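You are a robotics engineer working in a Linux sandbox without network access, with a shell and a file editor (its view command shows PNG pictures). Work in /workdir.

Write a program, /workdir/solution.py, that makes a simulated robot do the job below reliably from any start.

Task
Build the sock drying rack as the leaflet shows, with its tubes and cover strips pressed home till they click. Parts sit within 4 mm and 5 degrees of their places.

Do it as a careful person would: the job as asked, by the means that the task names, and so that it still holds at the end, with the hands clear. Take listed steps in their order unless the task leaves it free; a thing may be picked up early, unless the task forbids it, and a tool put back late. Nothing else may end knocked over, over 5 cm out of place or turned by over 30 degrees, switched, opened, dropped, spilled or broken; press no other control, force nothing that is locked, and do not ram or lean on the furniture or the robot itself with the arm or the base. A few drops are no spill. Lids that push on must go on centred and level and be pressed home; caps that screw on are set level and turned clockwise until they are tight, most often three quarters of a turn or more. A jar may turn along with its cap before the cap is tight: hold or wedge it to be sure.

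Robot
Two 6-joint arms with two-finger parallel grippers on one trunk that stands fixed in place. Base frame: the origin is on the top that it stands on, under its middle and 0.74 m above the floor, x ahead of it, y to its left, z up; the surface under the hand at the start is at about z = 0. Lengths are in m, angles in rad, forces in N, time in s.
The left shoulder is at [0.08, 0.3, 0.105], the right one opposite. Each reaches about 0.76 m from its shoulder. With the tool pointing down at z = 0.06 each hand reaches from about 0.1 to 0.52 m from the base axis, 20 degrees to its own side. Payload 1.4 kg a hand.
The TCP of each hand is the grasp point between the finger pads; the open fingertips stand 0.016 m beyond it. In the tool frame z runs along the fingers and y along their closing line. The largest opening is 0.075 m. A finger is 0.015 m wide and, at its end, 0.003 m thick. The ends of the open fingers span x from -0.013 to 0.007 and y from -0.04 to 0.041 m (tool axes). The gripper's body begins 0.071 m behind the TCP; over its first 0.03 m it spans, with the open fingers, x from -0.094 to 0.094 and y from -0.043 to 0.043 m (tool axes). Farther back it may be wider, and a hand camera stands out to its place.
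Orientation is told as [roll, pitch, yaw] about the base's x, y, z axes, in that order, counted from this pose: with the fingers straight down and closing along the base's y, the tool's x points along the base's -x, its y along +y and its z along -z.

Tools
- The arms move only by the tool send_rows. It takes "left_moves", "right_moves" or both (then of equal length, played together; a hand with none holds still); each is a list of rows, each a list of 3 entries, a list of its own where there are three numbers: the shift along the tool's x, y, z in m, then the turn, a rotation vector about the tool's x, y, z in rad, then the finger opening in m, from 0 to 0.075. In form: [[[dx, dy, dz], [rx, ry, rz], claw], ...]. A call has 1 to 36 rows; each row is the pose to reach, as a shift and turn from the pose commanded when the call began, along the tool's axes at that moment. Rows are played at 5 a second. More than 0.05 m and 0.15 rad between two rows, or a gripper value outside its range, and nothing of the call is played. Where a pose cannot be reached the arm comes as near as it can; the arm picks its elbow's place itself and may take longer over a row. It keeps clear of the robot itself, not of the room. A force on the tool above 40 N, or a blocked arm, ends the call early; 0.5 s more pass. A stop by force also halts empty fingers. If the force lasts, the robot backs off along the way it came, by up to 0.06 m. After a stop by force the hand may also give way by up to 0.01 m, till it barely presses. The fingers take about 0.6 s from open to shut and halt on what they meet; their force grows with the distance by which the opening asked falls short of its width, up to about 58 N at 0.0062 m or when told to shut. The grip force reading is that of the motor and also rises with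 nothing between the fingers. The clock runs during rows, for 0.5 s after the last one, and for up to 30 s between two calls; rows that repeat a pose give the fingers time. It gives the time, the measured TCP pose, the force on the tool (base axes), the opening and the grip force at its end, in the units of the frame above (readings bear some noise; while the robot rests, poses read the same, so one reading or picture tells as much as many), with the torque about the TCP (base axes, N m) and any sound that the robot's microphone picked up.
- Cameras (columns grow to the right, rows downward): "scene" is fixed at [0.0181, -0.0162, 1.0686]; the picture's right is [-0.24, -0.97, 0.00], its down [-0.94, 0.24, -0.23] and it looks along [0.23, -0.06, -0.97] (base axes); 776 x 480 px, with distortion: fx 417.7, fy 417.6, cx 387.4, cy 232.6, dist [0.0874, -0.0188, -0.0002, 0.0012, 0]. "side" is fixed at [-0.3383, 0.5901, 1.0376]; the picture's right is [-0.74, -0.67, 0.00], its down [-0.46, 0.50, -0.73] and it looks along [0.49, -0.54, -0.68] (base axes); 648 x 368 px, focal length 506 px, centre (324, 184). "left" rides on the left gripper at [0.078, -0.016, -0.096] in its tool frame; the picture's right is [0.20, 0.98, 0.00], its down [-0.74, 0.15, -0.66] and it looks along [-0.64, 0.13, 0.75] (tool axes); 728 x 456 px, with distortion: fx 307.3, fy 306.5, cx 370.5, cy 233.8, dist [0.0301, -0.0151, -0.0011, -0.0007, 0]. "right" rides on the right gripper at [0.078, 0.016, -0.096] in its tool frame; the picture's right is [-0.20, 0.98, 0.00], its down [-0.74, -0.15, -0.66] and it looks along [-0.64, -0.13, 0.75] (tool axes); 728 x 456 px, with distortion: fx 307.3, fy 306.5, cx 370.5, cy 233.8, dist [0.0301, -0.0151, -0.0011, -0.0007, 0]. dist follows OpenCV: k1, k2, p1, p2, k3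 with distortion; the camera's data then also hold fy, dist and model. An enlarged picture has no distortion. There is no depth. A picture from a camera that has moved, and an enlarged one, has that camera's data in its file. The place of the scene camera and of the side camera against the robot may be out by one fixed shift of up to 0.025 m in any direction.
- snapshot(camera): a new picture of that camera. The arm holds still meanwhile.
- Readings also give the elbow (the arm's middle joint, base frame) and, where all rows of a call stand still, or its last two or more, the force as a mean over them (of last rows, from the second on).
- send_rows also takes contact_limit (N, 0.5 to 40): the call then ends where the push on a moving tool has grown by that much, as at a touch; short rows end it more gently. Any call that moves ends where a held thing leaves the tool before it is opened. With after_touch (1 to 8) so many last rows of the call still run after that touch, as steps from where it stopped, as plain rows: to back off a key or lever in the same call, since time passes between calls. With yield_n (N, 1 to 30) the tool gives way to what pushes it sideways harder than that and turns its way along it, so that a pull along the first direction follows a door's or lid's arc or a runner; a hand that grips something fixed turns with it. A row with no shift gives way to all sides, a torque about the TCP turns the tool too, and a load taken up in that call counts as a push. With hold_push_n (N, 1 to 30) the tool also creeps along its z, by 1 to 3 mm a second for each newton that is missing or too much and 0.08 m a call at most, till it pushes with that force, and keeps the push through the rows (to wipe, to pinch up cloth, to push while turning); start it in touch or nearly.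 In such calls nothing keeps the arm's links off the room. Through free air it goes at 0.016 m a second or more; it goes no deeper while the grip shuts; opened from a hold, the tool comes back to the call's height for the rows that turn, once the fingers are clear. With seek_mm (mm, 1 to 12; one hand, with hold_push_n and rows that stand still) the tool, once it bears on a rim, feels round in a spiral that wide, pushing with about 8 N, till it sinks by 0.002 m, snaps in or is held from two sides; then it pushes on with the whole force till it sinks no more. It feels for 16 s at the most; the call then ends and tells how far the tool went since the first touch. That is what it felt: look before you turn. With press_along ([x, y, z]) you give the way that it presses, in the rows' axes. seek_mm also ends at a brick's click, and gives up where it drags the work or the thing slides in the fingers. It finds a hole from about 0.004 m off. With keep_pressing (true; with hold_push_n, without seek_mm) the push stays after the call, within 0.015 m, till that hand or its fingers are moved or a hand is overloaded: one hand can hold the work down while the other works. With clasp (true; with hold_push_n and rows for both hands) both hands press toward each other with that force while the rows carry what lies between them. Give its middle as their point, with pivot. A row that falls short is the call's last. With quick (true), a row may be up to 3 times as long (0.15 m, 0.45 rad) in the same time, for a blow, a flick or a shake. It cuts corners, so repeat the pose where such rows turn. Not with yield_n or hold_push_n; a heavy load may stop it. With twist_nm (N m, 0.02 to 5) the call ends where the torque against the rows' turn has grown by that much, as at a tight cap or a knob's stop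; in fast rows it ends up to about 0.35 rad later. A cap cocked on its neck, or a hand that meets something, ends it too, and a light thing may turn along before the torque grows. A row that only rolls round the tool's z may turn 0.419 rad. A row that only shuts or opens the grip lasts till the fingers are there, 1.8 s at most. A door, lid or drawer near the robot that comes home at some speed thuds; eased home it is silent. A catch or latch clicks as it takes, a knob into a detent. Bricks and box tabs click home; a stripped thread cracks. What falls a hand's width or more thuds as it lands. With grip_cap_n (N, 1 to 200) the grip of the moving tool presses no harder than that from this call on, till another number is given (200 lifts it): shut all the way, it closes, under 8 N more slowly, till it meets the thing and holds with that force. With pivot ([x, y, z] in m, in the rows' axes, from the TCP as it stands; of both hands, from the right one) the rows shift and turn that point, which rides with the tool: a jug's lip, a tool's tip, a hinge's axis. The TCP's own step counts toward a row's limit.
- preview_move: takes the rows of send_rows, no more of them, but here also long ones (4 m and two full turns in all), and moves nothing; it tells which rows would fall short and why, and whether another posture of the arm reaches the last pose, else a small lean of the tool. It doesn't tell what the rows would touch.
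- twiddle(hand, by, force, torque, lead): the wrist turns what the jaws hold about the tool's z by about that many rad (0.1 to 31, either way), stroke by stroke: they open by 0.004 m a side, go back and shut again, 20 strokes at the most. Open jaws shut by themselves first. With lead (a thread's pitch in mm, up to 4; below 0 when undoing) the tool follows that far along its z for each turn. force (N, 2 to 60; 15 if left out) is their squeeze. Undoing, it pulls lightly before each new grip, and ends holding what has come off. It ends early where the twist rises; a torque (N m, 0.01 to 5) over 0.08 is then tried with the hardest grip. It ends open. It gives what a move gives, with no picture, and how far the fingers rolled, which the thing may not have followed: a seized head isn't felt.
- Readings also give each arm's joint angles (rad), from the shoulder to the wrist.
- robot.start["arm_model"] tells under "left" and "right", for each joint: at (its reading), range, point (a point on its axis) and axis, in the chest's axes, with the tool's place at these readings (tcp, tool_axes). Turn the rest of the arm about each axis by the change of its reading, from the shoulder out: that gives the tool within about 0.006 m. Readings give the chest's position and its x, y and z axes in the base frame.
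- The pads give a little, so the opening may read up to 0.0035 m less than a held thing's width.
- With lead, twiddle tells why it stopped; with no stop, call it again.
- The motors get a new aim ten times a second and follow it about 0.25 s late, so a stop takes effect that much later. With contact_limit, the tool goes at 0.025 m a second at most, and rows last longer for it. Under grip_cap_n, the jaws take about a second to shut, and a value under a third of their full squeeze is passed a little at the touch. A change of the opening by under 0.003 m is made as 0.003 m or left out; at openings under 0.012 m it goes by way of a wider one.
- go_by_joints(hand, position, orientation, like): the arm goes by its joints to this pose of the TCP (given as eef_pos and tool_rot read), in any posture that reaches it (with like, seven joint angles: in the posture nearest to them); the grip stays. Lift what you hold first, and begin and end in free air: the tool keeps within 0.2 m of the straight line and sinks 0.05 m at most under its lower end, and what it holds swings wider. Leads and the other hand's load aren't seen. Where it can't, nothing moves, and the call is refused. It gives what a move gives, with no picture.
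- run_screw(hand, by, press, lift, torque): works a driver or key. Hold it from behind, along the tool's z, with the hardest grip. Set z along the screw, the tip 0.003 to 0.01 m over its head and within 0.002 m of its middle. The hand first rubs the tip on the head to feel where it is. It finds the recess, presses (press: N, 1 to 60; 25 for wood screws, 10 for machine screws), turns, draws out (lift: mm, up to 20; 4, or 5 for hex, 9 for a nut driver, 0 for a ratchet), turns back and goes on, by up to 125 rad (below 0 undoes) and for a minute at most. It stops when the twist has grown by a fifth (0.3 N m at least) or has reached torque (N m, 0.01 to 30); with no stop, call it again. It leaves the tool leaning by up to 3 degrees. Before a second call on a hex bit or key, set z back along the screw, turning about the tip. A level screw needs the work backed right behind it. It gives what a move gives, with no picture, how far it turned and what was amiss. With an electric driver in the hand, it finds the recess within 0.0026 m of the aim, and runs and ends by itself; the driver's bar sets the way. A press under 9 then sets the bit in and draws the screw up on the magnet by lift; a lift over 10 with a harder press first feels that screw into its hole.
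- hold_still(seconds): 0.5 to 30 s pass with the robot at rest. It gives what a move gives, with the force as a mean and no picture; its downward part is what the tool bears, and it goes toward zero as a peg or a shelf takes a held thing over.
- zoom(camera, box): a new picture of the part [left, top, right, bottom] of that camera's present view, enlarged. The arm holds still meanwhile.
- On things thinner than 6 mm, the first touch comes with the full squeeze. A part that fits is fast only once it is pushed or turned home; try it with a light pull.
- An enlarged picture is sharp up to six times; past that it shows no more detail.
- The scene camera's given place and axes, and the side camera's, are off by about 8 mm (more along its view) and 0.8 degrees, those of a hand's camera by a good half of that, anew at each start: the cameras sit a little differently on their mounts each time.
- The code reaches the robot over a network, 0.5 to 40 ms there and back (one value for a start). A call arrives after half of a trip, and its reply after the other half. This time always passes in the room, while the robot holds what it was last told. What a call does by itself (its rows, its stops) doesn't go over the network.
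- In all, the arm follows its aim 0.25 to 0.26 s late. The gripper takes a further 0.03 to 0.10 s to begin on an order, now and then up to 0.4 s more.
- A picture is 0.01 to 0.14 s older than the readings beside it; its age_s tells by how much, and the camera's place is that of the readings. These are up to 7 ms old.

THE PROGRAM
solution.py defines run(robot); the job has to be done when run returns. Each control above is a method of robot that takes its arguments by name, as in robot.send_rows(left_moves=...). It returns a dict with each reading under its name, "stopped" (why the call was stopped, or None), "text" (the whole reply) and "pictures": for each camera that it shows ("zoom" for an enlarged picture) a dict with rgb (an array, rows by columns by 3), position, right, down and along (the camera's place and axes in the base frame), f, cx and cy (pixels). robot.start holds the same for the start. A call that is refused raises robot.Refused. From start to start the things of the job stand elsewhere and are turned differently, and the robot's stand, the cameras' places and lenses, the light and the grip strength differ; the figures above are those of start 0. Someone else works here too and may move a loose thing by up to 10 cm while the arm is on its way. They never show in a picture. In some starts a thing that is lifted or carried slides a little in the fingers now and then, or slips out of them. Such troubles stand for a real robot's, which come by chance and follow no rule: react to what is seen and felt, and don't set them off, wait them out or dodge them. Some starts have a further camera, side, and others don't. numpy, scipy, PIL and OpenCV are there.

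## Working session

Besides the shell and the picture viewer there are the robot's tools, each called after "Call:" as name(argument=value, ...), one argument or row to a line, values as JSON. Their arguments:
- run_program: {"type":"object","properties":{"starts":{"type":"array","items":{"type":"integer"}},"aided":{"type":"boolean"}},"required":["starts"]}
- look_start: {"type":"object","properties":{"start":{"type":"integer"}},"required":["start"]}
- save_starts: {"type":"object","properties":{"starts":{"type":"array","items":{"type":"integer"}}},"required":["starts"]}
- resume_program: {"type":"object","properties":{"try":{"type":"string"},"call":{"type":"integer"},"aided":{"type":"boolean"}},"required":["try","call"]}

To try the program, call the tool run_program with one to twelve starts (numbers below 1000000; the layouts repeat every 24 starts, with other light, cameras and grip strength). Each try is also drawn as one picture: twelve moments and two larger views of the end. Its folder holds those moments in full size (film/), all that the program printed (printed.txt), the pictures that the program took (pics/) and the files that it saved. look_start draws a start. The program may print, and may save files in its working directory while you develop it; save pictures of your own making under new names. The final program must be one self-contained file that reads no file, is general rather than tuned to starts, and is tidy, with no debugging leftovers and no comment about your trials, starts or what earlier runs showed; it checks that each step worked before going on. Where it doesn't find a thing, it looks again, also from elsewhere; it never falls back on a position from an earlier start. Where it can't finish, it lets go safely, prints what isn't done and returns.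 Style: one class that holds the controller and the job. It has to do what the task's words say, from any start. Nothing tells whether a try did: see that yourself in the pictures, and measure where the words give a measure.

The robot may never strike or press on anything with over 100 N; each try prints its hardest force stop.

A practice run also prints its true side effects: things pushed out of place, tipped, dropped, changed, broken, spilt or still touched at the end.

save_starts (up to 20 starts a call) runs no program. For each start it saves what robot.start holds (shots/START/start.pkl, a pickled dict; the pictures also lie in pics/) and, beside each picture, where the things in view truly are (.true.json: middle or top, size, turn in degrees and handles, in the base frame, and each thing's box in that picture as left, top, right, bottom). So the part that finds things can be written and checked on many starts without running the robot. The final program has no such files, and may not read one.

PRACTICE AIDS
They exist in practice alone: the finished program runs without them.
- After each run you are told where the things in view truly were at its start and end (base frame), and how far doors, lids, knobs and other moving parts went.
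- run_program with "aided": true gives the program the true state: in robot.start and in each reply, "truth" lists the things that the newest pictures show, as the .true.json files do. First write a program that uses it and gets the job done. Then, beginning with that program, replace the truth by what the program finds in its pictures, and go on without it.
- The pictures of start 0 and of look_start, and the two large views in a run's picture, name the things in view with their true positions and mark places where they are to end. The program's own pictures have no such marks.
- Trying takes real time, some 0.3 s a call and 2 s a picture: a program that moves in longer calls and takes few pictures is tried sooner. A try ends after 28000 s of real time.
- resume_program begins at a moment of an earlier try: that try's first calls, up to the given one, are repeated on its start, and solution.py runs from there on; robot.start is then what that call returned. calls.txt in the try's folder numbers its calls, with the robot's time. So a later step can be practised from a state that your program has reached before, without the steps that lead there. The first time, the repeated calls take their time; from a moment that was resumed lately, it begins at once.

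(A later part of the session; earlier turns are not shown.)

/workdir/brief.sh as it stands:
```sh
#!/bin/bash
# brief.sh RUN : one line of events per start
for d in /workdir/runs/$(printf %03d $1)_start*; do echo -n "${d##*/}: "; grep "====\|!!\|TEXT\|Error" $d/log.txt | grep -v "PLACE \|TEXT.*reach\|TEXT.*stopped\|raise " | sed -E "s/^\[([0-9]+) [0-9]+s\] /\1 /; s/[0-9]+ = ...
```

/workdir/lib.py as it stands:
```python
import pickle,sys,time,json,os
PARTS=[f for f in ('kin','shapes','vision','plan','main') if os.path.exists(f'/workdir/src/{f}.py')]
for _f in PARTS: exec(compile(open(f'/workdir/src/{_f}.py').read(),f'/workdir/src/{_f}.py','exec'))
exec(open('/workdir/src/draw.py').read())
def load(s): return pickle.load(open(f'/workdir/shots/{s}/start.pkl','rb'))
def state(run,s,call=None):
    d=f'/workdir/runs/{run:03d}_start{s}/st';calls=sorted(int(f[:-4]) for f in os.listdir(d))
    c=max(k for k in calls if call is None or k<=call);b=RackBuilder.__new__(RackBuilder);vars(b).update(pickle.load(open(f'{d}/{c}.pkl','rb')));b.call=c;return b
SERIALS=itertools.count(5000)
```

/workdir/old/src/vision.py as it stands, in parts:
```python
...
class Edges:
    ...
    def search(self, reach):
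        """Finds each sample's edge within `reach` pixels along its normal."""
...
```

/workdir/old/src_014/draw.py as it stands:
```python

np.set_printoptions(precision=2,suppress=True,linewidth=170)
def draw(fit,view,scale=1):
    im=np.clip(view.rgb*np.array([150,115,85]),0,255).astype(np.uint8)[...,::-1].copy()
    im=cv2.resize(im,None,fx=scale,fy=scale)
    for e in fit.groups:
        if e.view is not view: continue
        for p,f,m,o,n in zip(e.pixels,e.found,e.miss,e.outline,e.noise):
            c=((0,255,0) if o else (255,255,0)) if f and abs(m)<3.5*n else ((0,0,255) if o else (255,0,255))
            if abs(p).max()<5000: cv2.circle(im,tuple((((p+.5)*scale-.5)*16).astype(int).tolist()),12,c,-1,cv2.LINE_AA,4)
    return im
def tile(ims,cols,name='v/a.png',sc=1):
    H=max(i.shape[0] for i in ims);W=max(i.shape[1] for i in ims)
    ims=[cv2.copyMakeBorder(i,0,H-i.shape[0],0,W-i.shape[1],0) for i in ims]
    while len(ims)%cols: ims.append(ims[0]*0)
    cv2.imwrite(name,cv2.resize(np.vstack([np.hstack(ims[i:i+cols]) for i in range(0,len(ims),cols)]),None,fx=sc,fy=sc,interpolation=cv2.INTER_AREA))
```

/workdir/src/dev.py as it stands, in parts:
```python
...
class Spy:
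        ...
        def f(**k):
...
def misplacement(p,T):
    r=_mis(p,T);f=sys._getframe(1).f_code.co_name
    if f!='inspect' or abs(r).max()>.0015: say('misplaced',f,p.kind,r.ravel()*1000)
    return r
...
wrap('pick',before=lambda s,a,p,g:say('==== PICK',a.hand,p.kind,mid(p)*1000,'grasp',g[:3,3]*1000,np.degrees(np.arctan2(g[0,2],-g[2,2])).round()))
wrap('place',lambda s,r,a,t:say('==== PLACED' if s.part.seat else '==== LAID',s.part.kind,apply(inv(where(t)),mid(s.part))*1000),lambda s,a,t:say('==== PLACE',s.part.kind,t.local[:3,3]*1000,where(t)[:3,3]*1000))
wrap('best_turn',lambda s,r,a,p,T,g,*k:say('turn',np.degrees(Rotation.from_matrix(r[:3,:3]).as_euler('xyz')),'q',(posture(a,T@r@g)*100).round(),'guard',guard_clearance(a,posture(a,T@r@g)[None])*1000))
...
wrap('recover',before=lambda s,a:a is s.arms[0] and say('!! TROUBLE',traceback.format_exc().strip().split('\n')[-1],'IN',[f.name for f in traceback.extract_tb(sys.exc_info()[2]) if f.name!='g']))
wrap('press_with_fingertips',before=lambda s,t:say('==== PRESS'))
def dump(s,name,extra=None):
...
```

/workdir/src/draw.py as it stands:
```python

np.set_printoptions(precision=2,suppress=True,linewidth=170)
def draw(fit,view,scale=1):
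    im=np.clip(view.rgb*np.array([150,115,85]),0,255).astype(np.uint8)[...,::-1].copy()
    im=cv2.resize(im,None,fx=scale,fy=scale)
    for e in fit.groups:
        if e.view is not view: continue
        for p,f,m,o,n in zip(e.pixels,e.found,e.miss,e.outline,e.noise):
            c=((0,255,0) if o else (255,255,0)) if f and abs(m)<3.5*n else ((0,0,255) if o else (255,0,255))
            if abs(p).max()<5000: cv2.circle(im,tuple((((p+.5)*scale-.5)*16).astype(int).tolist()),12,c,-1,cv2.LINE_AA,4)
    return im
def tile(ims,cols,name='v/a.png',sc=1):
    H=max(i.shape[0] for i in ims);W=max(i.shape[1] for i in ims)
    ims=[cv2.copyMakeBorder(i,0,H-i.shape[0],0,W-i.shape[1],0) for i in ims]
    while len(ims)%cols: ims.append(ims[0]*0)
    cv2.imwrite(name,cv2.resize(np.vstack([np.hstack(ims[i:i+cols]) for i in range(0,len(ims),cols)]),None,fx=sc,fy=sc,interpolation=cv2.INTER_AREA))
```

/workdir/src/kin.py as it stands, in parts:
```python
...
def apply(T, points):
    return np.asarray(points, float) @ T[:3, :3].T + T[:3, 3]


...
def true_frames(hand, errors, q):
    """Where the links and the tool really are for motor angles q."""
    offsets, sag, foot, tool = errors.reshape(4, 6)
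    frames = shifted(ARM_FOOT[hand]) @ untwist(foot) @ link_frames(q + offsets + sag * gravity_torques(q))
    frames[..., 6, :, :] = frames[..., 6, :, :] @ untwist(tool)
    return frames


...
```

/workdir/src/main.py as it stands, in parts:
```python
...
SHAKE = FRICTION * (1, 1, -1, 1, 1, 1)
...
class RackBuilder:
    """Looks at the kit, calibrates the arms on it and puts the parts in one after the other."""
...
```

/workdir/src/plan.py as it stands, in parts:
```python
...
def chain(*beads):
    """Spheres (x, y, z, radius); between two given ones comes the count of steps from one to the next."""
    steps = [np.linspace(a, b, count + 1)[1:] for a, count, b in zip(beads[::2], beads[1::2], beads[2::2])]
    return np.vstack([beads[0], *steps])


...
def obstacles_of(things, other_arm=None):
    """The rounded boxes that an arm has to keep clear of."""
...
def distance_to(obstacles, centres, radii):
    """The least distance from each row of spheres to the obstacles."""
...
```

Call:
run_program(
  starts=[1,5,11,13,20],
  aided=true,
)

```text
start 1: the program ran to its end; ended at 1296 s after 676 calls; force stops 0; side effects: none; picture: runs/018_start1/film.png
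truly, at the start (base frame, m): rack base middle [0.359, 0.235, 0.017], turned -174.0 degrees; notched rail middle [0.314, -0.102, 0.024], turned 0.0 degrees; notched rail middle [0.368, -0.07, 0.024], turned -5.0 degrees; drying rod middle [0.143, 0.588, 0.023], turned -101.0 degrees; drying rod middle [0.176, 0.581, 0.023], turned -101.0 degrees; drying rod middle [0.21, 0.575, 0.023], turned -101.0 degrees; drying rod middle [0.243, 0.568, 0.023], turned -101.0 degrees; drying rod middle [0.277, 0.562, 0.023], turned -101.0 degrees; drying rod middle [0.31, 0.556, 0.023], turned -101.0 degrees; upright tube middle [0.49, 0.038, 0.085], turned -95.0 degrees; upright tube middle [0.485, -0.022, 0.085], turned -95.0 degrees; upright tube middle [0.48, -0.082, 0.085], turned -95.0 degrees; upright tube middle [0.474, -0.142, 0.085], turned -95.0 degrees; cover strip middle [0.137, -0.057, 0.005], turned 29.0 degrees; cover strip middle [0.254, -0.008, 0.005], turned 9.0 degrees; leaflet middle [0.66, 0.201, 0.133], turned -94.0 degrees
truly, at the end (base frame, m): rack base middle [0.359, 0.234, 0.017], turned -174.0 degrees; notched rail middle [0.248, 0.222, 0.174], turned 6.0 degrees; notched rail middle [0.47, 0.246, 0.174], turned 6.0 degrees; drying rod middle [0.359, 0.216, 0.183], turned -174.0 degrees; drying rod middle [0.367, 0.149, 0.183], turned -174.0 degrees; drying rod middle [0.364, 0.183, 0.183], turned -174.0 degrees; drying rod middle [0.356, 0.25, 0.183], turned -174.0 degrees; drying rod middle [0.351, 0.285, 0.183], turned -174.0 degrees; drying rod middle [0.35, 0.318, 0.183], turned -174.0 degrees; upright tube middle [0.239, 0.298, 0.086], turned -135.0 degrees; upright tube middle [0.478, 0.171, 0.086], turned 18.0 degrees; upright tube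 middle [0.462, 0.322, 0.086], turned -102.0 degrees; upright tube middle [0.256, 0.147, 0.086], turned -165.0 degrees; cover strip middle [0.47, 0.246, 0.194], turned 6.0 degrees; cover strip middle [0.248, 0.222, 0.194], turned 7.0 degrees
not done: []
real 1599 cpu 89 {'send_rows': (388, 1233), 'snapshotscene': (18, 20), 'zoomscene': (108, 105), 'snapshotleft': (84, 80), 'snapshotright': (10, 11), 'zoomright': (64, 54), 'zoomleft': (4, 4)}

start 5: the program ran to its end; ended at 1776 s after 957 calls; force stops 0; side effects: none; picture: runs/018_start5/film.png
truly, at the start (base frame, m): rack base middle [0.28, -0.192, 0.017], turned -102.0 degrees; notched rail middle [0.446, -0.163, 0.024], turned 0.0 degrees; notched rail middle [0.355, -0.505, 0.024], turned -180.0 degrees; drying rod middle [0.213, 0.182, 0.023], turned -110.0 degrees; drying rod middle [0.245, 0.171, 0.023], turned -110.0 degrees; drying rod middle [0.277, 0.16, 0.023], turned -110.0 degrees; drying rod middle [0.31, 0.148, 0.023], turned -110.0 degrees; drying rod middle [0.342, 0.137, 0.023], turned -110.0 degrees; drying rod middle [0.374, 0.126, 0.023], turned -110.0 degrees; upright tube middle [0.488, -0.384, 0.085], turned -95.0 degrees; upright tube middle [0.483, -0.444, 0.085], turned -95.0 degrees; upright tube middle [0.478, -0.504, 0.085], turned -95.0 degrees; upright tube middle [0.473, -0.563, 0.085], turned -95.0 degrees; cover strip middle [0.133, -0.495, 0.005], turned -167.0 degrees; cover strip middle [0.254, -0.474, 0.005], turned -4.0 degrees; rod rest middle [0.294, 0.154, 0.013], turned -110.0 degrees
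truly, at the end (base frame, m): rack base middle [0.281, -0.193, 0.017], turned -101.0 degrees; notched rail middle [0.303, -0.083, 0.174], turned -101.0 degrees; notched rail middle [0.26, -0.303, 0.174], turned -101.0 degrees; drying rod middle [0.298, -0.197, 0.183], turned -101.0 degrees; drying rod middle [0.265, -0.191, 0.183], turned -101.0 degrees; drying rod middle [0.232, -0.183, 0.183], turned -101.0 degrees; drying rod middle [0.331, -0.203, 0.183], turned -101.0 degrees; drying rod middle [0.364, -0.21, 0.183], turned -101.0 degrees; drying rod middle [0.199, -0.177, 0.183], turned -101.0 degrees; upright tube middle [0.185, -0.288, 0.086], turned -112.0 degrees; upright tube middle [0.228, -0.068, 0.086], turned -105.0 degrees; upright tube middle [0.334, -0.317, 0.086], turned -45.0 degrees; upright tube middle [0.377, -0.097, 0.086], turned -2.0 degrees; cover strip middle [0.303, -0.083, 0.194], turned -101.0 degrees; cover strip middle [0.26, -0.303, 0.194], turned 79.0 degrees
the strip does not go in
the strip does not go in
not done: []
real 2320 cpu 140 {'send_rows': (529, 1806), 'snapshotscene': (22, 20), 'zoomscene': (158, 137), 'snapshotleft': (10, 10), 'snapshotright': (130, 118), 'zoomleft': (108, 89)}

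start 11: the program ran to its end; ended at 1600 s after 867 calls; force stops 0; side effects: none; picture: runs/018_start11/film.png
truly, at the start (base frame, m): rack base middle [0.278, -0.225, 0.017], turned 177.0 degrees; notched rail middle [0.405, -0.771, 0.024], turned 115.0 degrees; notched rail middle [0.303, -0.578, 0.024], turned -4.0 degrees; drying rod middle [0.209, 0.059, 0.023], turned -79.0 degrees; drying rod middle [0.243, 0.065, 0.023], turned -79.0 degrees; drying rod middle [0.276, 0.072, 0.023], turned -79.0 degrees; drying rod middle [0.309, 0.078, 0.023], turned -79.0 degrees; drying rod middle [0.343, 0.085, 0.023], turned -79.0 degrees; drying rod middle [0.376, 0.092, 0.023], turned -79.0 degrees; upright tube middle [0.476, -0.481, 0.085], turned -98.0 degrees; upright tube middle [0.468, -0.54, 0.085], turned -98.0 degrees; upright tube middle [0.46, -0.6, 0.085], turned -98.0 degrees; upright tube middle [0.453, -0.659, 0.085], turned -98.0 degrees; cover strip middle [0.204, -0.575, 0.005], turned 2.0 degrees; cover strip middle [0.099, -0.535, 0.005], turned -146.0 degrees; small hanger middle [0.447, 0.425, 0.005], turned -90.0 degrees
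truly, at the end (base frame, m): rack base middle [0.281, -0.223, 0.017], turned 177.0 degrees; notched rail middle [0.393, -0.229, 0.174], turned 177.0 degrees; notched rail middle [0.169, -0.217, 0.174], turned 177.0 degrees; drying rod middle [0.281, -0.24, 0.183], turned 177.0 degrees; drying rod middle [0.286, -0.138, 0.183], turned 177.0 degrees; drying rod middle [0.283, -0.172, 0.183], turned 177.0 degrees; drying rod middle [0.282, -0.206, 0.183], turned 177.0 degrees; drying rod middle [0.276, -0.308, 0.183], turned 177.0 degrees; drying rod middle [0.279, -0.275, 0.183], turned 177.0 degrees; upright tube middle [0.165, -0.293, 0.086], turned -100.0 degrees; upright tube middle [0.173, -0.142, 0.086], turned -101.0 degrees; upright tube middle [0.397, -0.153, 0.086], turned -2.0 degrees; upright tube middle [0.389, -0.305, 0.086], turned -76.0 degrees; cover strip middle [0.169, -0.217, 0.194], turned 177.0 degrees; cover strip middle [0.393, -0.229, 0.194], turned -3.0 degrees
stopped in row 5 (right hand): the arm was blocked (upper arm on something outside); the commanded pose is now the measured one
the rod does not go in
not done: []
real 2164 cpu 128 {'send_rows': (485, 1672), 'snapshotscene': (24, 25), 'zoomscene': (143, 137), 'snapshotleft': (6, 6), 'snapshotright': (115, 112), 'zoomleft': (93, 83), 'go_by_joints': (1, 1)}

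start 13: the program ran to its end; ended at 1811 s after 979 calls; force stops 0; side effects: none; picture: runs/018_start13/film.png
truly, at the start (base frame, m): rack base middle [0.309, 0.238, 0.017], turned 6.0 degrees; notched rail middle [0.326, -0.129, 0.024], turned 1.0 degrees; notched rail middle [0.112, -0.01, 0.024], turned -173.0 degrees; drying rod middle [0.257, 0.573, 0.023], turned -106.0 degrees; drying rod middle [0.29, 0.564, 0.023], turned -106.0 degrees; drying rod middle [0.323, 0.554, 0.023], turned -106.0 degrees; drying rod middle [0.356, 0.545, 0.023], turned -106.0 degrees; drying rod middle [0.388, 0.536, 0.023], turned -106.0 degrees; drying rod middle [0.421, 0.527, 0.023], turned -106.0 degrees; upright tube middle [0.467, 0.033, 0.085], turned -89.0 degrees; upright tube middle [0.468, -0.027, 0.085], turned -89.0 degrees; upright tube middle [0.469, -0.087, 0.085], turned -89.0 degrees; upright tube middle [0.471, -0.147, 0.085], turned -89.0 degrees; cover strip middle [0.193, -0.076, 0.005], turned -8.0 degrees; cover strip middle [0.626, -0.063, 0.005], turned -177.0 degrees; rod rest middle [0.34, 0.55, 0.013], turned -106.0 degrees
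truly, at the end (base frame, m): rack base middle [0.312, 0.228, 0.017], turned 10.0 degrees; notched rail middle [0.202, 0.208, 0.174], turned 10.0 degrees; notched rail middle [0.422, 0.247, 0.174], turned -170.0 degrees; drying rod middle [0.303, 0.278, 0.183], turned -170.0 degrees; drying rod middle [0.311, 0.245, 0.183], turned -170.0 degrees; drying rod middle [0.297, 0.311, 0.183], turned -170.0 degrees; drying rod middle [0.323, 0.178, 0.183], turned -170.0 degrees; drying rod middle [0.317, 0.211, 0.183], turned -170.0 degrees; drying rod middle [0.329, 0.144, 0.183], turned -170.0 degrees; upright tube middle [0.436, 0.173, 0.086], turned -90.0 degrees; upright tube middle [0.409, 0.322, 0.086], turned -120.0 degrees; upright tube middle [0.215, 0.133, 0.086], turned 45.0 degrees; upright tube middle [0.189, 0.283, 0.086], turned -22.0 degrees; cover strip middle [0.422, 0.247, 0.194], turned 10.0 degrees; cover strip middle [0.202, 0.208, 0.194], turned -170.0 degrees
the tube does not go in
out of reach, approached as far as the arm can: row 22 (row 22: the arm can't take that pose from this posture; short by 0.021 m and 0.052 rad)
the rail does not go in
the fingers missed the strip
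the strip does not go in
the strip does not go in
not done: []
real 2450 cpu 130 {'send_rows': (548, 1941), 'snapshotscene': (24, 22), 'zoomscene': (179, 156), 'snapshotleft': (78, 73), 'snapshotright': (81, 74), 'zoomright': (60, 49), 'zoomleft': (8, 6), 'go_by_joints': (1, 1)}

start 20: the program ran to its end; ended at 1299 s after 672 calls; force stops 0; side effects: none; picture: runs/018_start20/film.png
truly, at the start (base frame, m): rack base middle [0.202, 0.007, 0.017], turned 98.0 degrees; notched rail middle [0.323, -0.392, 0.024], turned -176.0 degrees; notched rail middle [0.399, -0.282, 0.024], turned -1.0 degrees; drying rod middle [0.279, 0.324, 0.023], turned -63.0 degrees; drying rod middle [0.309, 0.34, 0.023], turned -63.0 degrees; drying rod middle [0.339, 0.355, 0.023], turned -63.0 degrees; drying rod middle [0.37, 0.371, 0.023], turned -63.0 degrees; drying rod middle [0.4, 0.386, 0.023], turned -63.0 degrees; drying rod middle [0.43, 0.401, 0.023], turned -63.0 degrees; upright tube middle [0.475, -0.223, 0.085], turned -88.0 degrees; upright tube middle [0.477, -0.283, 0.085], turned -88.0 degrees; upright tube middle [0.479, -0.343, 0.085], turned -85.0 degrees; upright tube middle [0.482, -0.402, 0.085], turned -88.0 degrees; cover strip middle [0.154, -0.315, 0.005], turned 173.0 degrees; cover strip middle [0.258, -0.283, 0.005], turned -7.0 degrees; tube holder middle [0.479, -0.312, 0.016], turned -88.0 degrees
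truly, at the end (base frame, m): rack base middle [0.202, 0.007, 0.017], turned 98.0 degrees; notched rail middle [0.187, 0.118, 0.174], turned -82.0 degrees; notched rail middle [0.218, -0.104, 0.174], turned -82.0 degrees; drying rod middle [0.253, 0.016, 0.183], turned -82.0 degrees; drying rod middle [0.119, -0.002, 0.183], turned -82.0 degrees; drying rod middle [0.152, 0.002, 0.183], turned -82.0 degrees; drying rod middle [0.185, 0.005, 0.183], turned 98.0 degrees; drying rod middle [0.219, 0.011, 0.183], turned -82.0 degrees; drying rod middle [0.287, 0.02, 0.183], turned -82.0 degrees; upright tube middle [0.293, -0.093, 0.086], turned 15.0 degrees; upright tube middle [0.262, 0.128, 0.086], turned 93.0 degrees; upright tube middle [0.143, -0.114, 0.086], turned -104.0 degrees; upright tube middle [0.112, 0.107, 0.086], turned 48.0 degrees; cover strip middle [0.218, -0.104, 0.194], turned 97.0 degrees; cover strip middle [0.187, 0.118, 0.194], turned -82.0 degrees
out of reach, approached as far as the arm can: row 2 (row 2: the arm would meet the other arm; short by 0.003 m and 0.052 rad)
not done: []
real 1661 cpu 90 {'send_rows': (392, 1285), 'snapshotscene': (21, 23), 'zoomscene': (112, 112), 'snapshotleft': (43, 45), 'snapshotright': (55, 57), 'zoomleft': (27, 26), 'zoomright': (21, 19), 'go_by_joints': (1, 1)}
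```

```bash
cd /workdir; cp -r src old/src_018; ./brief.sh 18 | sed 's/!! MISS/M/g; s/IN \[[^]]\{0,18\}//g'; grep -c "watcher False" runs/018_*/log.txt
```

```text
018_start1: l-tube * ok r-tube * ok l-tube * ok l-tube * ok l-rail ok l-rail ok l-rod ok l-rod ok l-rod ok l-rod ok l-rod ok l-rod ok l-strip 569 M ok P * l-strip ok P * 
018_start11: r-tube * ok r-tube * ok r-tube * ok r-tube * ok r-rail ok r-rail ok r-rod ok r-rod ok r-rod ok r-rod ok r-rod ok r-rod 541 TEXT go_by_joints ['the right upper arm leant  541 !! stopped in row 5 (right hand): the arm was  542 TEXT send_rows ['hardest press of base, trunk  543 TEXT send_rows ['the right upper arm leant on  544 TEXT send_rows ['the right upper arm leant on  545 TEXT send_rows ['hardest press of base, trunk  546 TEXT send_rows ['hardest press of base, trunk  r-rod 549 TEXT send_rows ['hardest press of base, trunk  550 TEXT send_rows ['hardest press of base, trunk  551 TEXT send_rows ['hardest press of base, trunk  554 TEXT send_rows ['hardest press of base, trunk  555 TEXT send_rows ['hardest press of base, trunk  556 TEXT send_rows ['hardest press of base, trunk  557 TEXT send_rows ['hardest press of base, trunk  558 TEXT send_rows ['hardest press of base, trunk  559 TEXT send_rows ['hardest press of base, trunk  563 TEXT send_rows ['hardest press of base, trunk  567 TEXT send_rows ['hardest press of base, trunk  568 TEXT send_rows ['hardest press of base, trunk  569 TEXT send_rows ['hardest press of base, trunk  569 M 570 TEXT send_rows ['hardest press of base, trunk  574 TEXT send_rows ['hardest press of base, trunk  578 TEXT send_rows ['hardest press of base, trunk  582 TEXT send_rows ['hardest press of base, trunk  583 TEXT send_rows ['hardest press of base, trunk  584 TEXT send_rows ['hardest press of base, trunk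  584 M 585 TEXT send_rows ['hardest press of base, trunk  589 TEXT send_rows ['hardest press of base, trunk  593 TEXT send_rows ['hardest press of base, trunk  597 TEXT send_rows ['hardest press of base, trunk  601 TEXT send_rows ['hardest press of base, trunk  605 TEXT send_rows ['hardest press of base, trunk  609 TEXT send_rows ['hardest press of base, trunk  613 TEXT send_rows ['hardest press of base, trunk  614 TEXT send_rows ['hardest press of base, trunk  615 TEXT send_rows ['hardest press of base, trunk  615 M 616 TEXT send_rows ['hardest press of base, trunk  616 !! the rod does not go in 17 TEXT send_rows ['hardest press of base, trunk  618 TEXT send_rows ['hardest press of base, trunk  619 TEXT send_rows ['hardest press of base, trunk  620 TEXT send_rows ['hardest press of base, trunk  621 TEXT send_rows ['hardest press of base, trunk  622 TEXT send_rows ['hardest press of base, trunk  625 TEXT send_rows ['hardest press of base, trunk  626 TEXT send_rows ['hardest press of base, trunk  627 TEXT send_rows ['hardest press of base, trunk  631 TEXT send_rows ['hardest press of base, trunk  635 TEXT send_rows ['hardest press of base, trunk  639 TEXT send_rows ['hardest press of base, trunk  643 TEXT send_rows ['hardest press of base, trunk  647 TEXT send_rows ['hardest press of base, trunk  648 TEXT send_rows ['hardest press of base, trunk  649 TEXT send_rows ['hardest press of base, trunk  653 TEXT send_rows ['hardest press of base, trunk  654 TEXT send_rows ['hardest press of base, trunk  655 TEXT send_rows ['hardest press of base, trunk  ok 659 TEXT send_rows ['hardest press of base, trunk  660 TEXT send_rows ['hardest press of base, trunk  661 TEXT send_rows ['hardest press of base, trunk  662 TEXT send_rows ['hardest press of base, trunk  r-rod 665 TEXT send_rows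 ['hardest press of base, trunk  666 TEXT send_rows ['hardest press of base, trunk  667 TEXT send_rows ['hardest press of base, trunk  670 TEXT send_rows ['hardest press of base, trunk  671 TEXT send_rows ['hardest press of base, trunk  672 TEXT send_rows ['hardest press of base, trunk  673 TEXT send_rows ['hardest press of base, trunk  674 TEXT send_rows ['hardest press of base, trunk  675 TEXT send_rows ['hardest press of base, trunk  676 TEXT send_rows ['hardest press of base, trunk  680 TEXT send_rows ['hardest press of base, trunk  684 TEXT send_rows ['hardest press of base, trunk  688 TEXT send_rows ['hardest press of base, trunk  689 TEXT send_rows ['hardest press of base, trunk  690 TEXT send_rows ['hardest press of base, trunk  694 TEXT send_rows ['hardest press of base, trunk  695 TEXT send_rows ['hardest press of base, trunk  696 TEXT send_rows ['hardest press of base, trunk  ok 700 TEXT send_rows ['hardest press of base, trunk  701 TEXT send_rows ['hardest press of base, trunk  702 TEXT send_rows ['hardest press of base, trunk  703 TEXT send_rows ['hardest press of base, trunk  704 TEXT send_rows ['hardest press of base, trunk  r-rod 707 TEXT send_rows ['hardest press of base, trunk  708 TEXT send_rows ['hardest press of base, trunk  709 TEXT send_rows ['hardest press of base, trunk  710 TEXT send_rows ['hardest press of base, trunk  713 TEXT send_rows ['hardest press of base, trunk  714 TEXT send_rows ['hardest press of base, trunk  715 TEXT send_rows ['hardest press of base, trunk  716 TEXT send_rows ['hardest press of base, trunk  717 TEXT send_rows ['hardest press of base, trunk  718 TEXT send_rows ['hardest press of base, trunk  719 TEXT send_rows ['hardest press of base, trunk  723 TEXT send_rows ['hardest press of base, trunk  727 TEXT send_rows ['hardest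 press of base, trunk  731 TEXT send_rows ['hardest press of base, trunk  732 TEXT send_rows ['hardest press of base, trunk  733 TEXT send_rows ['hardest press of base, trunk  737 TEXT send_rows ['hardest press of base, trunk  738 TEXT send_rows ['hardest press of base, trunk  739 TEXT send_rows ['hardest press of base, trunk  ok 743 TEXT send_rows ['hardest press of base, trunk  744 TEXT send_rows ['hardest press of base, trunk  745 TEXT send_rows ['hardest press of base, trunk  746 TEXT send_rows ['hardest press of base, trunk  r-strip 749 TEXT send_rows ['hardest press of base, trunk  750 TEXT send_rows ['hardest press of base, trunk  753 TEXT send_rows ['hardest press of base, trunk  754 TEXT send_rows ['hardest press of base, trunk  755 TEXT send_rows ['hardest press of base, trunk  756 TEXT send_rows ['hardest press of base, trunk  757 TEXT send_rows ['hardest press of base, trunk  758 TEXT send_rows ['hardest press of base, trunk  759 TEXT send_rows ['hardest press of base, trunk  760 TEXT send_rows ['hardest press of base, trunk  764 TEXT send_rows ['hardest press of base, trunk  768 TEXT send_rows ['hardest press of base, trunk  772 TEXT send_rows ['hardest press of base, trunk  776 TEXT send_rows ['hardest press of base, trunk  777 TEXT send_rows ['hardest press of base, trunk  778 TEXT send_rows ['hardest press of base, trunk  782 TEXT send_rows ['hardest press of base, trunk  783 TEXT send_rows ['hardest press of base, trunk  784 TEXT send_rows ['hardest press of base, trunk  ok 788 TEXT send_rows ['hardest press of base, trunk  789 TEXT send_rows ['hardest press of base, trunk  790 TEXT send_rows ['hardest press of base, trunk  791 TEXT send_rows ['hardest press of base, trunk  792 TEXT send_rows ['hardest press of base, trunk  P 795 TEXT send_rows ['hardest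 press of base, trunk  796 TEXT send_rows ['hardest press of base, trunk  799 TEXT send_rows ['hardest press of base, trunk  800 TEXT send_rows ['hardest press of base, trunk  801 TEXT send_rows ['hardest press of base, trunk  802 TEXT send_rows ['hardest press of base, trunk  803 TEXT send_rows ['hardest press of base, trunk  804 TEXT send_rows ['hardest press of base, trunk  805 TEXT send_rows ['heard: snap', 'hardest press  806 TEXT send_rows ['hardest press of base, trunk  807 TEXT send_rows ['hardest press of base, trunk  808 TEXT send_rows ['hardest press of base, trunk  809 TEXT send_rows ['hardest press of base, trunk  r-strip 812 TEXT send_rows ['hardest press of base, trunk  813 TEXT send_rows ['hardest press of base, trunk  816 TEXT send_rows ['hardest press of base, trunk  817 TEXT send_rows ['hardest press of base, trunk  818 TEXT send_rows ['hardest press of base, trunk  819 TEXT send_rows ['hardest press of base, trunk  820 TEXT send_rows ['hardest press of base, trunk  821 TEXT send_rows ['hardest press of base, trunk  822 TEXT send_rows ['hardest press of base, trunk  823 TEXT send_rows ['hardest press of base, trunk  824 TEXT send_rows ['hardest press of base, trunk  825 TEXT send_rows ['hardest press of base, trunk  829 TEXT send_rows ['hardest press of base, trunk  833 TEXT send_rows ['hardest press of base, trunk  837 TEXT send_rows ['hardest press of base, trunk  838 TEXT send_rows ['hardest press of base, trunk  839 TEXT send_rows ['hardest press of base, trunk  843 TEXT send_rows ['hardest press of base, trunk  844 TEXT send_rows ['hardest press of base, trunk  845 TEXT send_rows ['hardest press of base, trunk  ok 849 TEXT send_rows ['hardest press of base, trunk  850 TEXT send_rows ['hardest press of base, trunk  851 TEXT send_rows ['hardest press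 of base, trunk  852 TEXT send_rows ['hardest press of base, trunk  P 855 TEXT send_rows ['hardest press of base, trunk  856 TEXT send_rows ['hardest press of base, trunk  859 TEXT send_rows ['hardest press of base, trunk  860 TEXT send_rows ['hardest press of base, trunk  861 TEXT send_rows ['heard: snap', 'hardest press  862 TEXT send_rows ['hardest press of base, trunk  863 TEXT send_rows ['hardest press of base, trunk  864 TEXT send_rows ['hardest press of base, trunk  865 TEXT send_rows ['hardest press of base, trunk  
018_start13: l-tube * ok l-tube * ok r-tube * ok r-tube 195 M 214 M 233 M 234 !! the tube does not go in 8 M * ok 291 !! out of reach, approached as far as the arm  l-rail 330 M 348 M 362 M 363 !! the rail does not go in  l-rail ok l-rod ok l-rod ok l-rod ok l-rod ok l-rod ok l-rod ok l-strip ok P * r-strip 740 !! the fingers missed the strip  783 M 805 M 824 M 825 !! the strip does not go in  M 874 M 893 M 894 !! the strip does not go in  ==== LAID strip [-1.5 -1.8 4.3] r-strip ok P * 
018_start20: r-tube * ok r-tube * ok r-tube * ok r-tube * ok r-rail ok r-rail ok l-rod ok l-rod ok l-rod ok l-rod ok l-rod ok l-rod ok r-strip 560 !! would meet the other arm; short by 0.003 m  ok P * r-strip ok P * 
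018_start5: r-tube * ok r-tube * ok r-tube * ok r-tube * ok r-rail ok r-rail 262 TEXT send_rows ['the right upper arm leant on  265 TEXT send_rows ['the right upper arm leant on  266 TEXT send_rows ['the right upper arm leant on  267 TEXT send_rows ['the right upper arm leant on  268 TEXT send_rows ['the right upper arm leant on  269 TEXT send_rows ['the right upper arm leant on  270 TEXT send_rows ['the right upper arm leant on  271 TEXT send_rows ['the right upper arm leant on  ok l-rod ok r-rod ok r-rod ok r-rod ok r-rod ok r-rod ok r-rod ok r-strip 633 M ok P * r-strip 725 M 744 M 764 M 765 !! the strip does not go in  M 820 M 852 M 853 !! the strip does not go in  ==== LAID strip [-3.5 -1.7 4.3] r-strip ok P * 
runs/018_start1/log.txt:0
runs/018_start11/log.txt:0
runs/018_start13/log.txt:5
runs/018_start20/log.txt:5
runs/018_start5/log.txt:1
```

```bash
cd /workdir && cat > seg.sh <<'EOF'
#!/bin/bash
# seg.sh RUN START FROM TO : compact log between two calls
python3 - "$@" <<'P'
import sys,re,numpy as np
r,s,a,b=map(int,sys.argv[1:5]);full=len(sys.argv)>5;base=np.zeros(3)
for l in open(f'/workdir/runs/{r:03d}_start{s}/log.txt'):
    m=re.match(r'\[(\d+) \d+s\] +(.*)',l)
    if not m: continue
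    n,t=int(m[1]),m[2];e=re.search(r'est-true \[(.*)\]',t)
    if e and t.startswith('base'): base=np.array(e[1].split(),float);continue
    if not a<=n<=b: continue
    if e: t=t[:e.start()]+'err '+str((np.array(e[1].split(),float)-base).round(1))
    if not full:
        if t.startswith(('fit','settle','misplaced height')): continue
        if t.startswith('link'):
            if 'grip' not in t: continue
            t=t[t.index('grip'):]
    print(n,re.sub(r' +',' ',t).replace('[ ','[').replace('misplaced ','')[:200],end='\n' if full or not t.startswith('grip') else ' | ')
P
EOF
chmod +x seg.sh; grep -n "PICK.*strip\|PLACE strip" runs/018_start5/log.txt | cut -c1-120
```

```text
753:[591 1133s] ==== PICK right strip [ 254.6 -486.7    5. ] grasp [ 0.   0.  17.5] 30.0
763:[598 1147s] ==== PLACE strip [-0.  0. 39.] [ 260.2 -315.3  189.1]
872:[681 1287s] ==== PICK right strip [ 135.6 -520.1    5. ] grasp [ 0.   0.  17.5] -30.0
882:[689 1302s] ==== PLACE strip [ 0.  0. 39.] [302.3 -94.9 188.7]
999:[775 1447s] ==== PLACE strip [ 0.  0. 39.] [303.7 -94.9 187.5]
1117:[864 1594s] ==== PLACE strip [ 309.7 -534.3    0. ] [ 309.7 -534.3    0. ]
1149:[893 1644s] ==== PICK right strip [ 310.2 -538.2    4.3] grasp [40.   0.  17.5] -30.0
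1159:[903 1662s] ==== PLACE strip [ 0.  0. 39.] [304.4 -94.9 188.2]
```

```bash
cd /workdir && cat > brief.sh <<'EOF'
#!/bin/bash
# brief.sh RUN : one line of events per start
python3 - $1 <<'P'
import sys,re,glob
for d in sorted(glob.glob(f'/workdir/runs/{int(sys.argv[1]):03d}_start*')):
    out=[];seen=set()
    for l in open(d+'/log.txt'):
        m=re.match(r'\[(\d+) \d+s\] +(.*)',l)
        if not m:
            if 'Error' in l and 'raise' not in l: out.append(l.strip()[:80])
            continue
        n,t=m[1],m[2];w=t.split()
        if t.startswith('==== PICK'): out.append(f'{n}:{w[2][0]}-{w[3]}')
        elif t.startswith('==== PLACED'): out[-1]+='.'
        elif t.startswith('==== LAID'): out.append('laid')
        elif t.startswith('==== PRESS'): out.append('P')
        elif t.startswith('!! MISS'): out.append('M')
        elif t.startswith('watcher False'): out.append('nw')
        elif t.startswith('!!'): out.append(f'<{n} '+re.sub(r'TROUBLE RuntimeError: |out of reach, approached as far as the arm can: row \d+|IN \[.*','',t[3:])[:70]+'>')
        elif t.startswith('TEXT'):
            for x in eval(t[t.index('['):]):
                k=re.sub(r'[\d.]+','',x)
                if x=='heard: snap': out[-1]+='*'
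                elif not re.search('reach|stopped',x) and (k not in seen or 'heard' in x): seen.add(k);out.append(f'<{n} {x[:110]}>')
    print(d.split('/')[-1],' '.join(out))
P
EOF
./brief.sh 18; grep -h "leant\|hardest press" runs/018_start{5,11}/log.txt | cut -d' ' -f4- | sort | uniq -c | cut -c1-330; ./seg.sh 18 5 250 265; ./seg.sh 18 11 536 543
```

```text
018_start1 50:l-tube*. 93:r-tube*. 136:l-tube*. 184:l-tube*. 227:l-rail. 270:l-rail. 311:l-rod. 346:l-rod. 384:l-rod. 419:l-rod. 461:l-rod. 496:l-rod. 536:l-strip M. P* 612:l-strip. P*
018_start11 53:r-tube*. 98:r-tube*. 150:r-tube*. 196:r-tube*. 235:r-rail. 277:r-rail. 321:r-rod. 360:r-rod. 402:r-rod. 447:r-rod. 490:r-rod. 537:r-rod <540 the right upper arm leant on something, up to 42 N> <540 hardest press of base, trunk or arm so far: 40 N> <541 stopped in row 5 (right hand): the arm was blocked (upper arm on somet> 548:r-rod M M M <616 the rod does not go in >. 664:r-rod. 706:r-rod. 748:r-strip. P* 811:r-strip. P*
018_start13 47:l-tube*. 88:l-tube*. 127:r-tube*. 170:r-tube nw M M M <234 the tube does not go in > nw M*. <291  (row 22: the arm can't take that pose from this posture; short by 0.0> 295:l-rail M M M <363 the rail does not go in >. 402:l-rail. 443:l-rod. 482:l-rod. 519:l-rod. 559:l-rod. 599:l-rod. 639:l-rod. 674:l-strip. P* 730:r-strip <740 the fingers missed the strip > 746:r-strip nw M M M <825 the strip does not go in > nw M M M <894 the strip does not go in > laid 932:r-strip nw. P*
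018_start20 51:r-tube*. 98:r-tube*. 143:r-tube*. 182:r-tube*. 232:r-rail. 268:r-rail nw. 299:l-rod. 340:l-rod. 382:l-rod. 428:l-rod. 469:l-rod nw. 500:l-rod nw. 537:r-strip nw <560  (row 2: the arm would meet the other arm; short by 0.003 m and 0.052 > nw. P* 613:r-strip. P*
018_start5 45:r-tube*. 92:r-tube*. 131:r-tube*. 177:r-tube*. 217:r-rail. 259:r-rail <262 the right upper arm leant on something, up to 4 N>. 298:l-rod nw. 330:r-rod. 384:r-rod. 425:r-rod. 465:r-rod. 508:r-rod. 550:r-rod. 591:r-strip M. P* 681:r-strip M M M <765 the strip does not go in > M M M <853 the strip does not go in > laid 893:r-strip. P*
      1 go_by_joints ['the right upper arm leant on something, up to 7 N', 'hardest press of base, trunk or arm so far: 40 N']
    170 send_rows ['hardest press of base, trunk or arm so far: 40 N']
      2 send_rows ['heard: snap', 'hardest press of base, trunk or arm so far: 40 N']
      1 send_rows ['the right upper arm leant on something, up to 13 N', 'hardest press of base, trunk or arm so far: 40 N']
      1 send_rows ['the right upper arm leant on something, up to 16 N']
      1 send_rows ['the right upper arm leant on something, up to 21 N', 'hardest press of base, trunk or arm so far: 40 N']
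      2 send_rows ['the right upper arm leant on something, up to 25 N']
      1 send_rows ['the right upper arm leant on something, up to 28 N']
      2 send_rows ['the right upper arm leant on something, up to 30 N']
      1 send_rows ['the right upper arm leant on something, up to 4 N']
      1 send_rows ['the right upper arm leant on something, up to 42 N', 'hardest press of base, trunk or arm so far: 40 N', 'stopped in row 5 (right hand): the arm was blocked (upper arm on something outside); the commanded pose is now the measured one']
      1 send_rows ['the right upper arm leant on something, up to 7 N']
250 glide [0.5 0.4 1.1 -0.8 -3.9 2. ] F [-3.1, -0.8, -4.5] gap 0.0416
253 rail true [258. -303. 174.] tilt 0 err [0.8 1.2 -0.4]
253 ==== PLACED rail [-0.4 -0.1 23.6]
258 base [0. -0. 0. 0.1 0.2 0.1]
259 base [-0.1 -0. 0. 0.1 -0.1 0.3] rail [-0.6 0.5 -0. 1.9 -0.3 2.7]
259 rail true [258. -303. 174.] tilt 0 err [1.4 0.4 -0.4]
259 ==== PICK right rail [445.6 -175.7 23.5] grasp [20. 0. 33.] 30.0
259 turn [0. 0. 0.] q [28. 51. 156. 92. -50. -124.] guard [231.3]
262 TEXT send_rows ['the right upper arm leant on something, up to 4 N']
264 ALIGN rail [0. -0. 0. 0. -0. -26.2]
264 rail true [446. -163. 24.] tilt 0 err [0.2 0.1 -0.9]
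264 pick rail [-0. -0.2 -0. 0. -0.2 -0. ]
265 TEXT send_rows ['the right upper arm leant on something, up to 16 N']
536 base [-0. -0. 0. 0. -0.5 0. ]
537 inspect rod [2.7 -0.4 0.5 2.7 -0.6 0.7]
537 rod true [276. -275. 183.] tilt 11 err [0.4 -0.8 0.5]
537 rod true [280. -207. 183.] tilt 11 err [0.6 -0.1 0.4]
537 rod true [281. -173. 183.] tilt 34 err [1.5 -0.7 0.4]
537 rod true [284. -139. 183.] tilt 34 err [1.4 -0.9 0.3]
537 rod true [281. -241. 183.] tilt 34 err [0.6 -0.8 0.5]
537 ==== PICK right rod [361.9 100. 23. ] grasp [0. 0. 6.] 38.0
537 turn [0. 0. 0.] q [77. 70. 131. 73. -57. -94.] guard [252.3]
540 STOPPED stopped in row 5 (right hand): the arm was blocked (upper arm on something outside); the commanded pose is now the measured one
540 TEXT send_rows ['the right upper arm leant on something, up to 42 N', 'hardest press of base, trunk or arm so far: 40 N', 'stopped in row 5 (right hand): the arm was blocked (upper arm on something ou
541 TEXT go_by_joints ['the right upper arm leant on something, up to 7 N', 'hardest press of base, trunk or arm so far: 40 N']
541 !! TROUBLE RuntimeError: stopped in row 5 (right hand): the arm was blocked (upper arm on something outside); the commanded pose is now the measured one IN ['assemble', 'advance', 'pick', 'travel', 'p
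542 TEXT send_rows ['hardest press of base, trunk or arm so far: 40 N']
543 TEXT send_rows ['the right upper arm leant on something, up to 13 N', 'hardest press of base, trunk or arm so far: 40 N']
543 glide [-0.6 -0.9 15. 23.4 -26.5 -1.6] F [-8.2, -6.0, -4.3] gap 0.0418
```

```bash
cd /workdir && cat >> lib.py <<'EOF'
def lk(run,s,call):
    d=f'/workdir/runs/{run:03d}_start{s}';b=RackBuilder.__new__(RackBuilder);vars(b).update(pickle.load(open(f'{d}/lk/{call}.pkl','rb')))
    class R:
        n=call;Refused=KeyError;truth=[]
        def shot(r,name):
            r.n+=1;_,k,p,t=pickle.load(open(f'{d}/rp/{r.n}.pkl','rb'));r.truth=r.truth+(t or [])
            return dict(text='',pictures={name:dict(p,rgb=cv2.imread(f'{d}/pics/{r.n:03d}_{name}.png')[...,::-1])})
        def snapshot(r,camera): return r.shot(camera)
        def zoom(r,camera,box): return r.shot('zoom')
    b.robot=R();return b
def looks(run,s): return sorted(int(f[:-4]) for f in os.listdir(f'/workdir/runs/{run:03d}_start{s}/lk'))
EOF
cat > t13.py <<'EOF'
from lib import *
ax=chain((0,0,.03,0),28,(0,0,.17,0))
def gap(b,a,q):
    F=true_frames(a.hand,a.errors,q)[1];P=apply(F,ax[:,:3]);O=obstacles_of([t for t in b.things if t is not a.load])
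    d=distance_to(O,P[:,None],0);i=d.argmin();g=np.array([distance_to(O,(P[i]+e*1e-3)[None,None],0)[0]-d[i] for e in F[:3,:3].T])*1e3
    return round(d[i]*1000,1),'at',ax[i,2].round(3),'dir',-g
b=lk(18,5,262);a=b.arms[1];print('touch4N',a.q,gap(b,a,a.q),gap(b,a,a.q+SHAKE*.6))
for s in(1,5,11,13,20):
    r=[]
    for c in looks(18,s):
        b=lk(18,s,c);r+=[(gap(b,a,a.q),c) for a in b.arms]
    print(s,*sorted(r,key=lambda x:x[0][0])[:3])
EOF
python3 t13.py; ./seg.sh 18 5 265 272 | cut -c1-120; ./seg.sh 18 5 681 745
```

```text
touch4N [ 0.28  0.46  1.42  1.09 -0.5  -1.24] (np.float64(31.2), 'at', np.float64(0.11), 'dir', array([ 0.91, -0.42, -0.02])) (np.float64(30.2), 'at', np.float64(0.11), 'dir', array([ 0.91, -0.42, -0.  ]))
1 ((np.float64(104.0), 'at', np.float64(0.13), 'dir', array([0.96, 0.27, 0.  ])), 624) ((np.float64(105.0), 'at', np.float64(0.14), 'dir', array([0.99, 0.12, 0.  ])), 286) ((np.float64(105.4), 'at', np.float64(0.13), 'dir', array([ 0.96,  0.27, -0.01])), 652)
5 ((np.float64(31.2), 'at', np.float64(0.11), 'dir', array([ 0.91, -0.42, -0.02])), 262) ((np.float64(53.3), 'at', np.float64(0.11), 'dir', array([0.65, 0.75, 0.01])), 878) ((np.float64(54.9), 'at', np.float64(0.11), 'dir', array([ 0.68,  0.73, -0.  ])), 872)
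11 ((np.float64(36.5), 'at', np.float64(0.115), 'dir', array([ 0.69, -0.72,  0.01])), 494) ((np.float64(44.5), 'at', np.float64(0.13), 'dir', array([ 0.6 , -0.8 ,  0.03])), 406) ((np.float64(44.9), 'at', np.float64(0.115), 'dir', array([ 0.65, -0.76, -0.  ])), 710)
13 ((np.float64(53.4), 'at', np.float64(0.105), 'dir', array([ 0.02, -1.  ,  0.  ])), 445) ((np.float64(57.1), 'at', np.float64(0.11), 'dir', array([ 0.96,  0.28, -0.  ])), 418) ((np.float64(58.6), 'at', np.float64(0.11), 'dir', array([ 0.96,  0.29, -0.02])), 422)
20 ((np.float64(96.2), 'at', np.float64(0.155), 'dir', array([ 0.97, -0.24, -0.03])), 280) ((np.float64(98.1), 'at', np.float64(0.15), 'dir', array([ 0.98, -0.22,  0.01])), 283) ((np.float64(99.9), 'at', np.float64(0.16), 'dir', array([ 0.98,  0.18, -0.01])), 195)
265 TEXT send_rows ['the right upper arm leant on something, up to 16 N']
266 TEXT send_rows ['the right upper arm leant on something, up to 25 N']
267 TEXT send_rows ['the right upper arm leant on something, up to 28 N']
268 TEXT send_rows ['the right upper arm leant on something, up to 30 N']
268 glide [0.9 -0.1 2.3 0.9 -9.8 -0.4] F [-6.0, -1.6, 3.4] gap 0.0416
269 TEXT send_rows ['the right upper arm leant on something, up to 30 N']
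270 TEXT send_rows ['the right upper arm leant on something, up to 25 N']
270 glide [1.8 -0.4 -3.5 -3.9 12.1 -1.1] F [-0.8, 0.0, -3.1] gap 0.0196
270 ==== PLACE rail [112. 0. 150.] [301.5 -95.2 150.4]
270 turn [0. 0. 180.] q [78. 8. 152. 123. 42. 92.] guard [183.6]
271 TEXT send_rows ['the right upper arm leant on something, up to 7 N']
681 base [-0.2 0.2 0. 0.2 -0.3 -0.6]
681 strip true [260. -303. 194.] tilt 0 err [1.3 -0.5 2. ]
681 ==== PICK right strip [135.6 -520.1 5. ] grasp [0. 0. 17.5] -30.0
681 turn [0. 0. 180.] q [-126. 56. 177. 134. -2. 8.] guard [73.2]
685 ALIGN strip [2.5 0. 0. 0. 0. -0. ]
685 strip true [133. -495. 5.] tilt 0 err [2.4 -11.1 0.2]
685 pick strip [-0.3 1.7 0. 0.3 1.8 0. ]
687 glide [-0.4 1.6 0.9 -3.8 -4.3 -3.6] F [-0.7, 0.6, 3.4] gap 0.042
689 glide [1.2 -1.6 -2.5 -5. -2.8 -1.1] F [0.3, -1.0, -2.3] gap 0.0191
689 ==== PLACE strip [0. 0. 39.] [302.3 -94.9 188.7]
689 turn [0. 0. 0.] q [108. -6. 173. 128. 49. -191.] guard [167.2]
694 watcher True [274.5 258.6 182.6] [-0.2 -0.6 2.3 0.5 0.8 1. ]
697 rail true [302. -83. 174.] tilt 0 err [0.4 0.4 -0.9]
697 strip true [316. -85. 236.] tilt 2 err [-10.9 3.1 -0.1]
701 rail true [302. -83. 174.] tilt 0 err [0.7 0.7 -1. ]
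701 strip true [314. -83. 206.] tilt 2 err [-10.8 2.1 -0.5]
701 line_up strip [0.5 2. 11.8 0.3 0.5 12.2]
705 rail true [302. -83. 174.] tilt 0 err [0.6 0.5 -1.2]
705 strip true [314. -86. 208.] tilt 0 err [-12.1 2.4 0. ]
705 line_up strip [-0.9 -1.4 15. -0.8 -0.8 14.2]
709 rail true [302. -83. 174.] tilt 0 err [0.6 0.4 -1.2]
709 strip true [314. -84. 208.] tilt 2 err [-12.1 2.4 0.2]
709 line_up strip [-0.9 1.1 14.9 -1. 0.6 14.9]
713 rail true [302. -83. 174.] tilt 0 err [0.7 0.4 -1.4]
713 strip true [316. -85. 209.] tilt 0 err [-10.9 2.1 -1. ]
713 line_up strip [2.2 -0.6 15.1 2.3 0.1 14.7]
717 rail true [302. -83. 174.] tilt 0 err [0.7 0.4 -1.4]
717 strip true [314. -86. 210.] tilt 1 err [-10.9 2.6 -0.1]
717 line_up strip [0.2 -1. 16.8 0.3 -0.5 16.9]
718 glide [2.9 0.1 4.7 -8.6 -36.5 -1.8] F [1.2, 2.4, 3.9] gap 0.0189
720 press 6 [1.3 -1.8 3.9 -9.4 -19.1 -5.6] F [-0.12, 0.78, 5.44]
721 glide [1.8 -1.5 4.1 -4.5 -25.1 -5. ] F [-0.8, 2.3, 4.6] gap 0.0189
722 press 6 [1.3 -1.3 3.5 -6.5 -21.7 -3.5] F [-0.8, -0.6, 4.18]
725 rail true [303. -83. 174.] tilt 0 err [0.1 0.4 -1.6]
725 strip true [317. -86. 200.] tilt 2 err [-12.9 1.8 -1.6]
725 !! MISS
726 glide [0.1 -0.3 -0.9 5.7 3. 0.1] F [-2.0, -2.6, -2.6] gap 0.0189
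729 rail true [303. -83. 174.] tilt 0 err [0.1 0.6 -1.6]
729 strip true [315. -86. 215.] tilt 2 err [-11.4 2.2 -1.2]
733 rail true [303. -83. 174.] tilt 0 err [-0.1 0.4 -1.7]
733 strip true [313. -85. 208.] tilt 2 err [-11.1 1.9 -0.8]
733 line_up strip [-1.2 -0.2 12.5 -1.3 -1.2 16.2]
737 rail true [303. -83. 174.] tilt 0 err [0. 0.5 -1.7]
737 strip true [313. -83. 208.] tilt 1 err [-11.2 2.1 -0.7]
737 line_up strip [-1.4 1.4 13.8 -1.2 2. 15.1]
741 rail true [303. -83. 174.] tilt 0 err [0. 0.3 -1.7]
741 strip true [314. -84. 210.] tilt 1 err [-10.9 2. -1.1]
741 line_up strip [0.1 0.6 15.8 0.1 0.6 16.4]
742 glide [3.1 -0.2 6. 1.4 -32.7 -2.5] F [0.7, 2.9, 4.4] gap 0.0189
744 press 6 [1.8 0.1 4.2 -2.2 -20.8 -0.2] F [0.2, 0.94, 6.72]
744 !! MISS
745 glide [-0.1 -1.7 -1.9 -9.7 4. -1.2] F [-1.1, -3.4, -3.9] gap 0.0189
```

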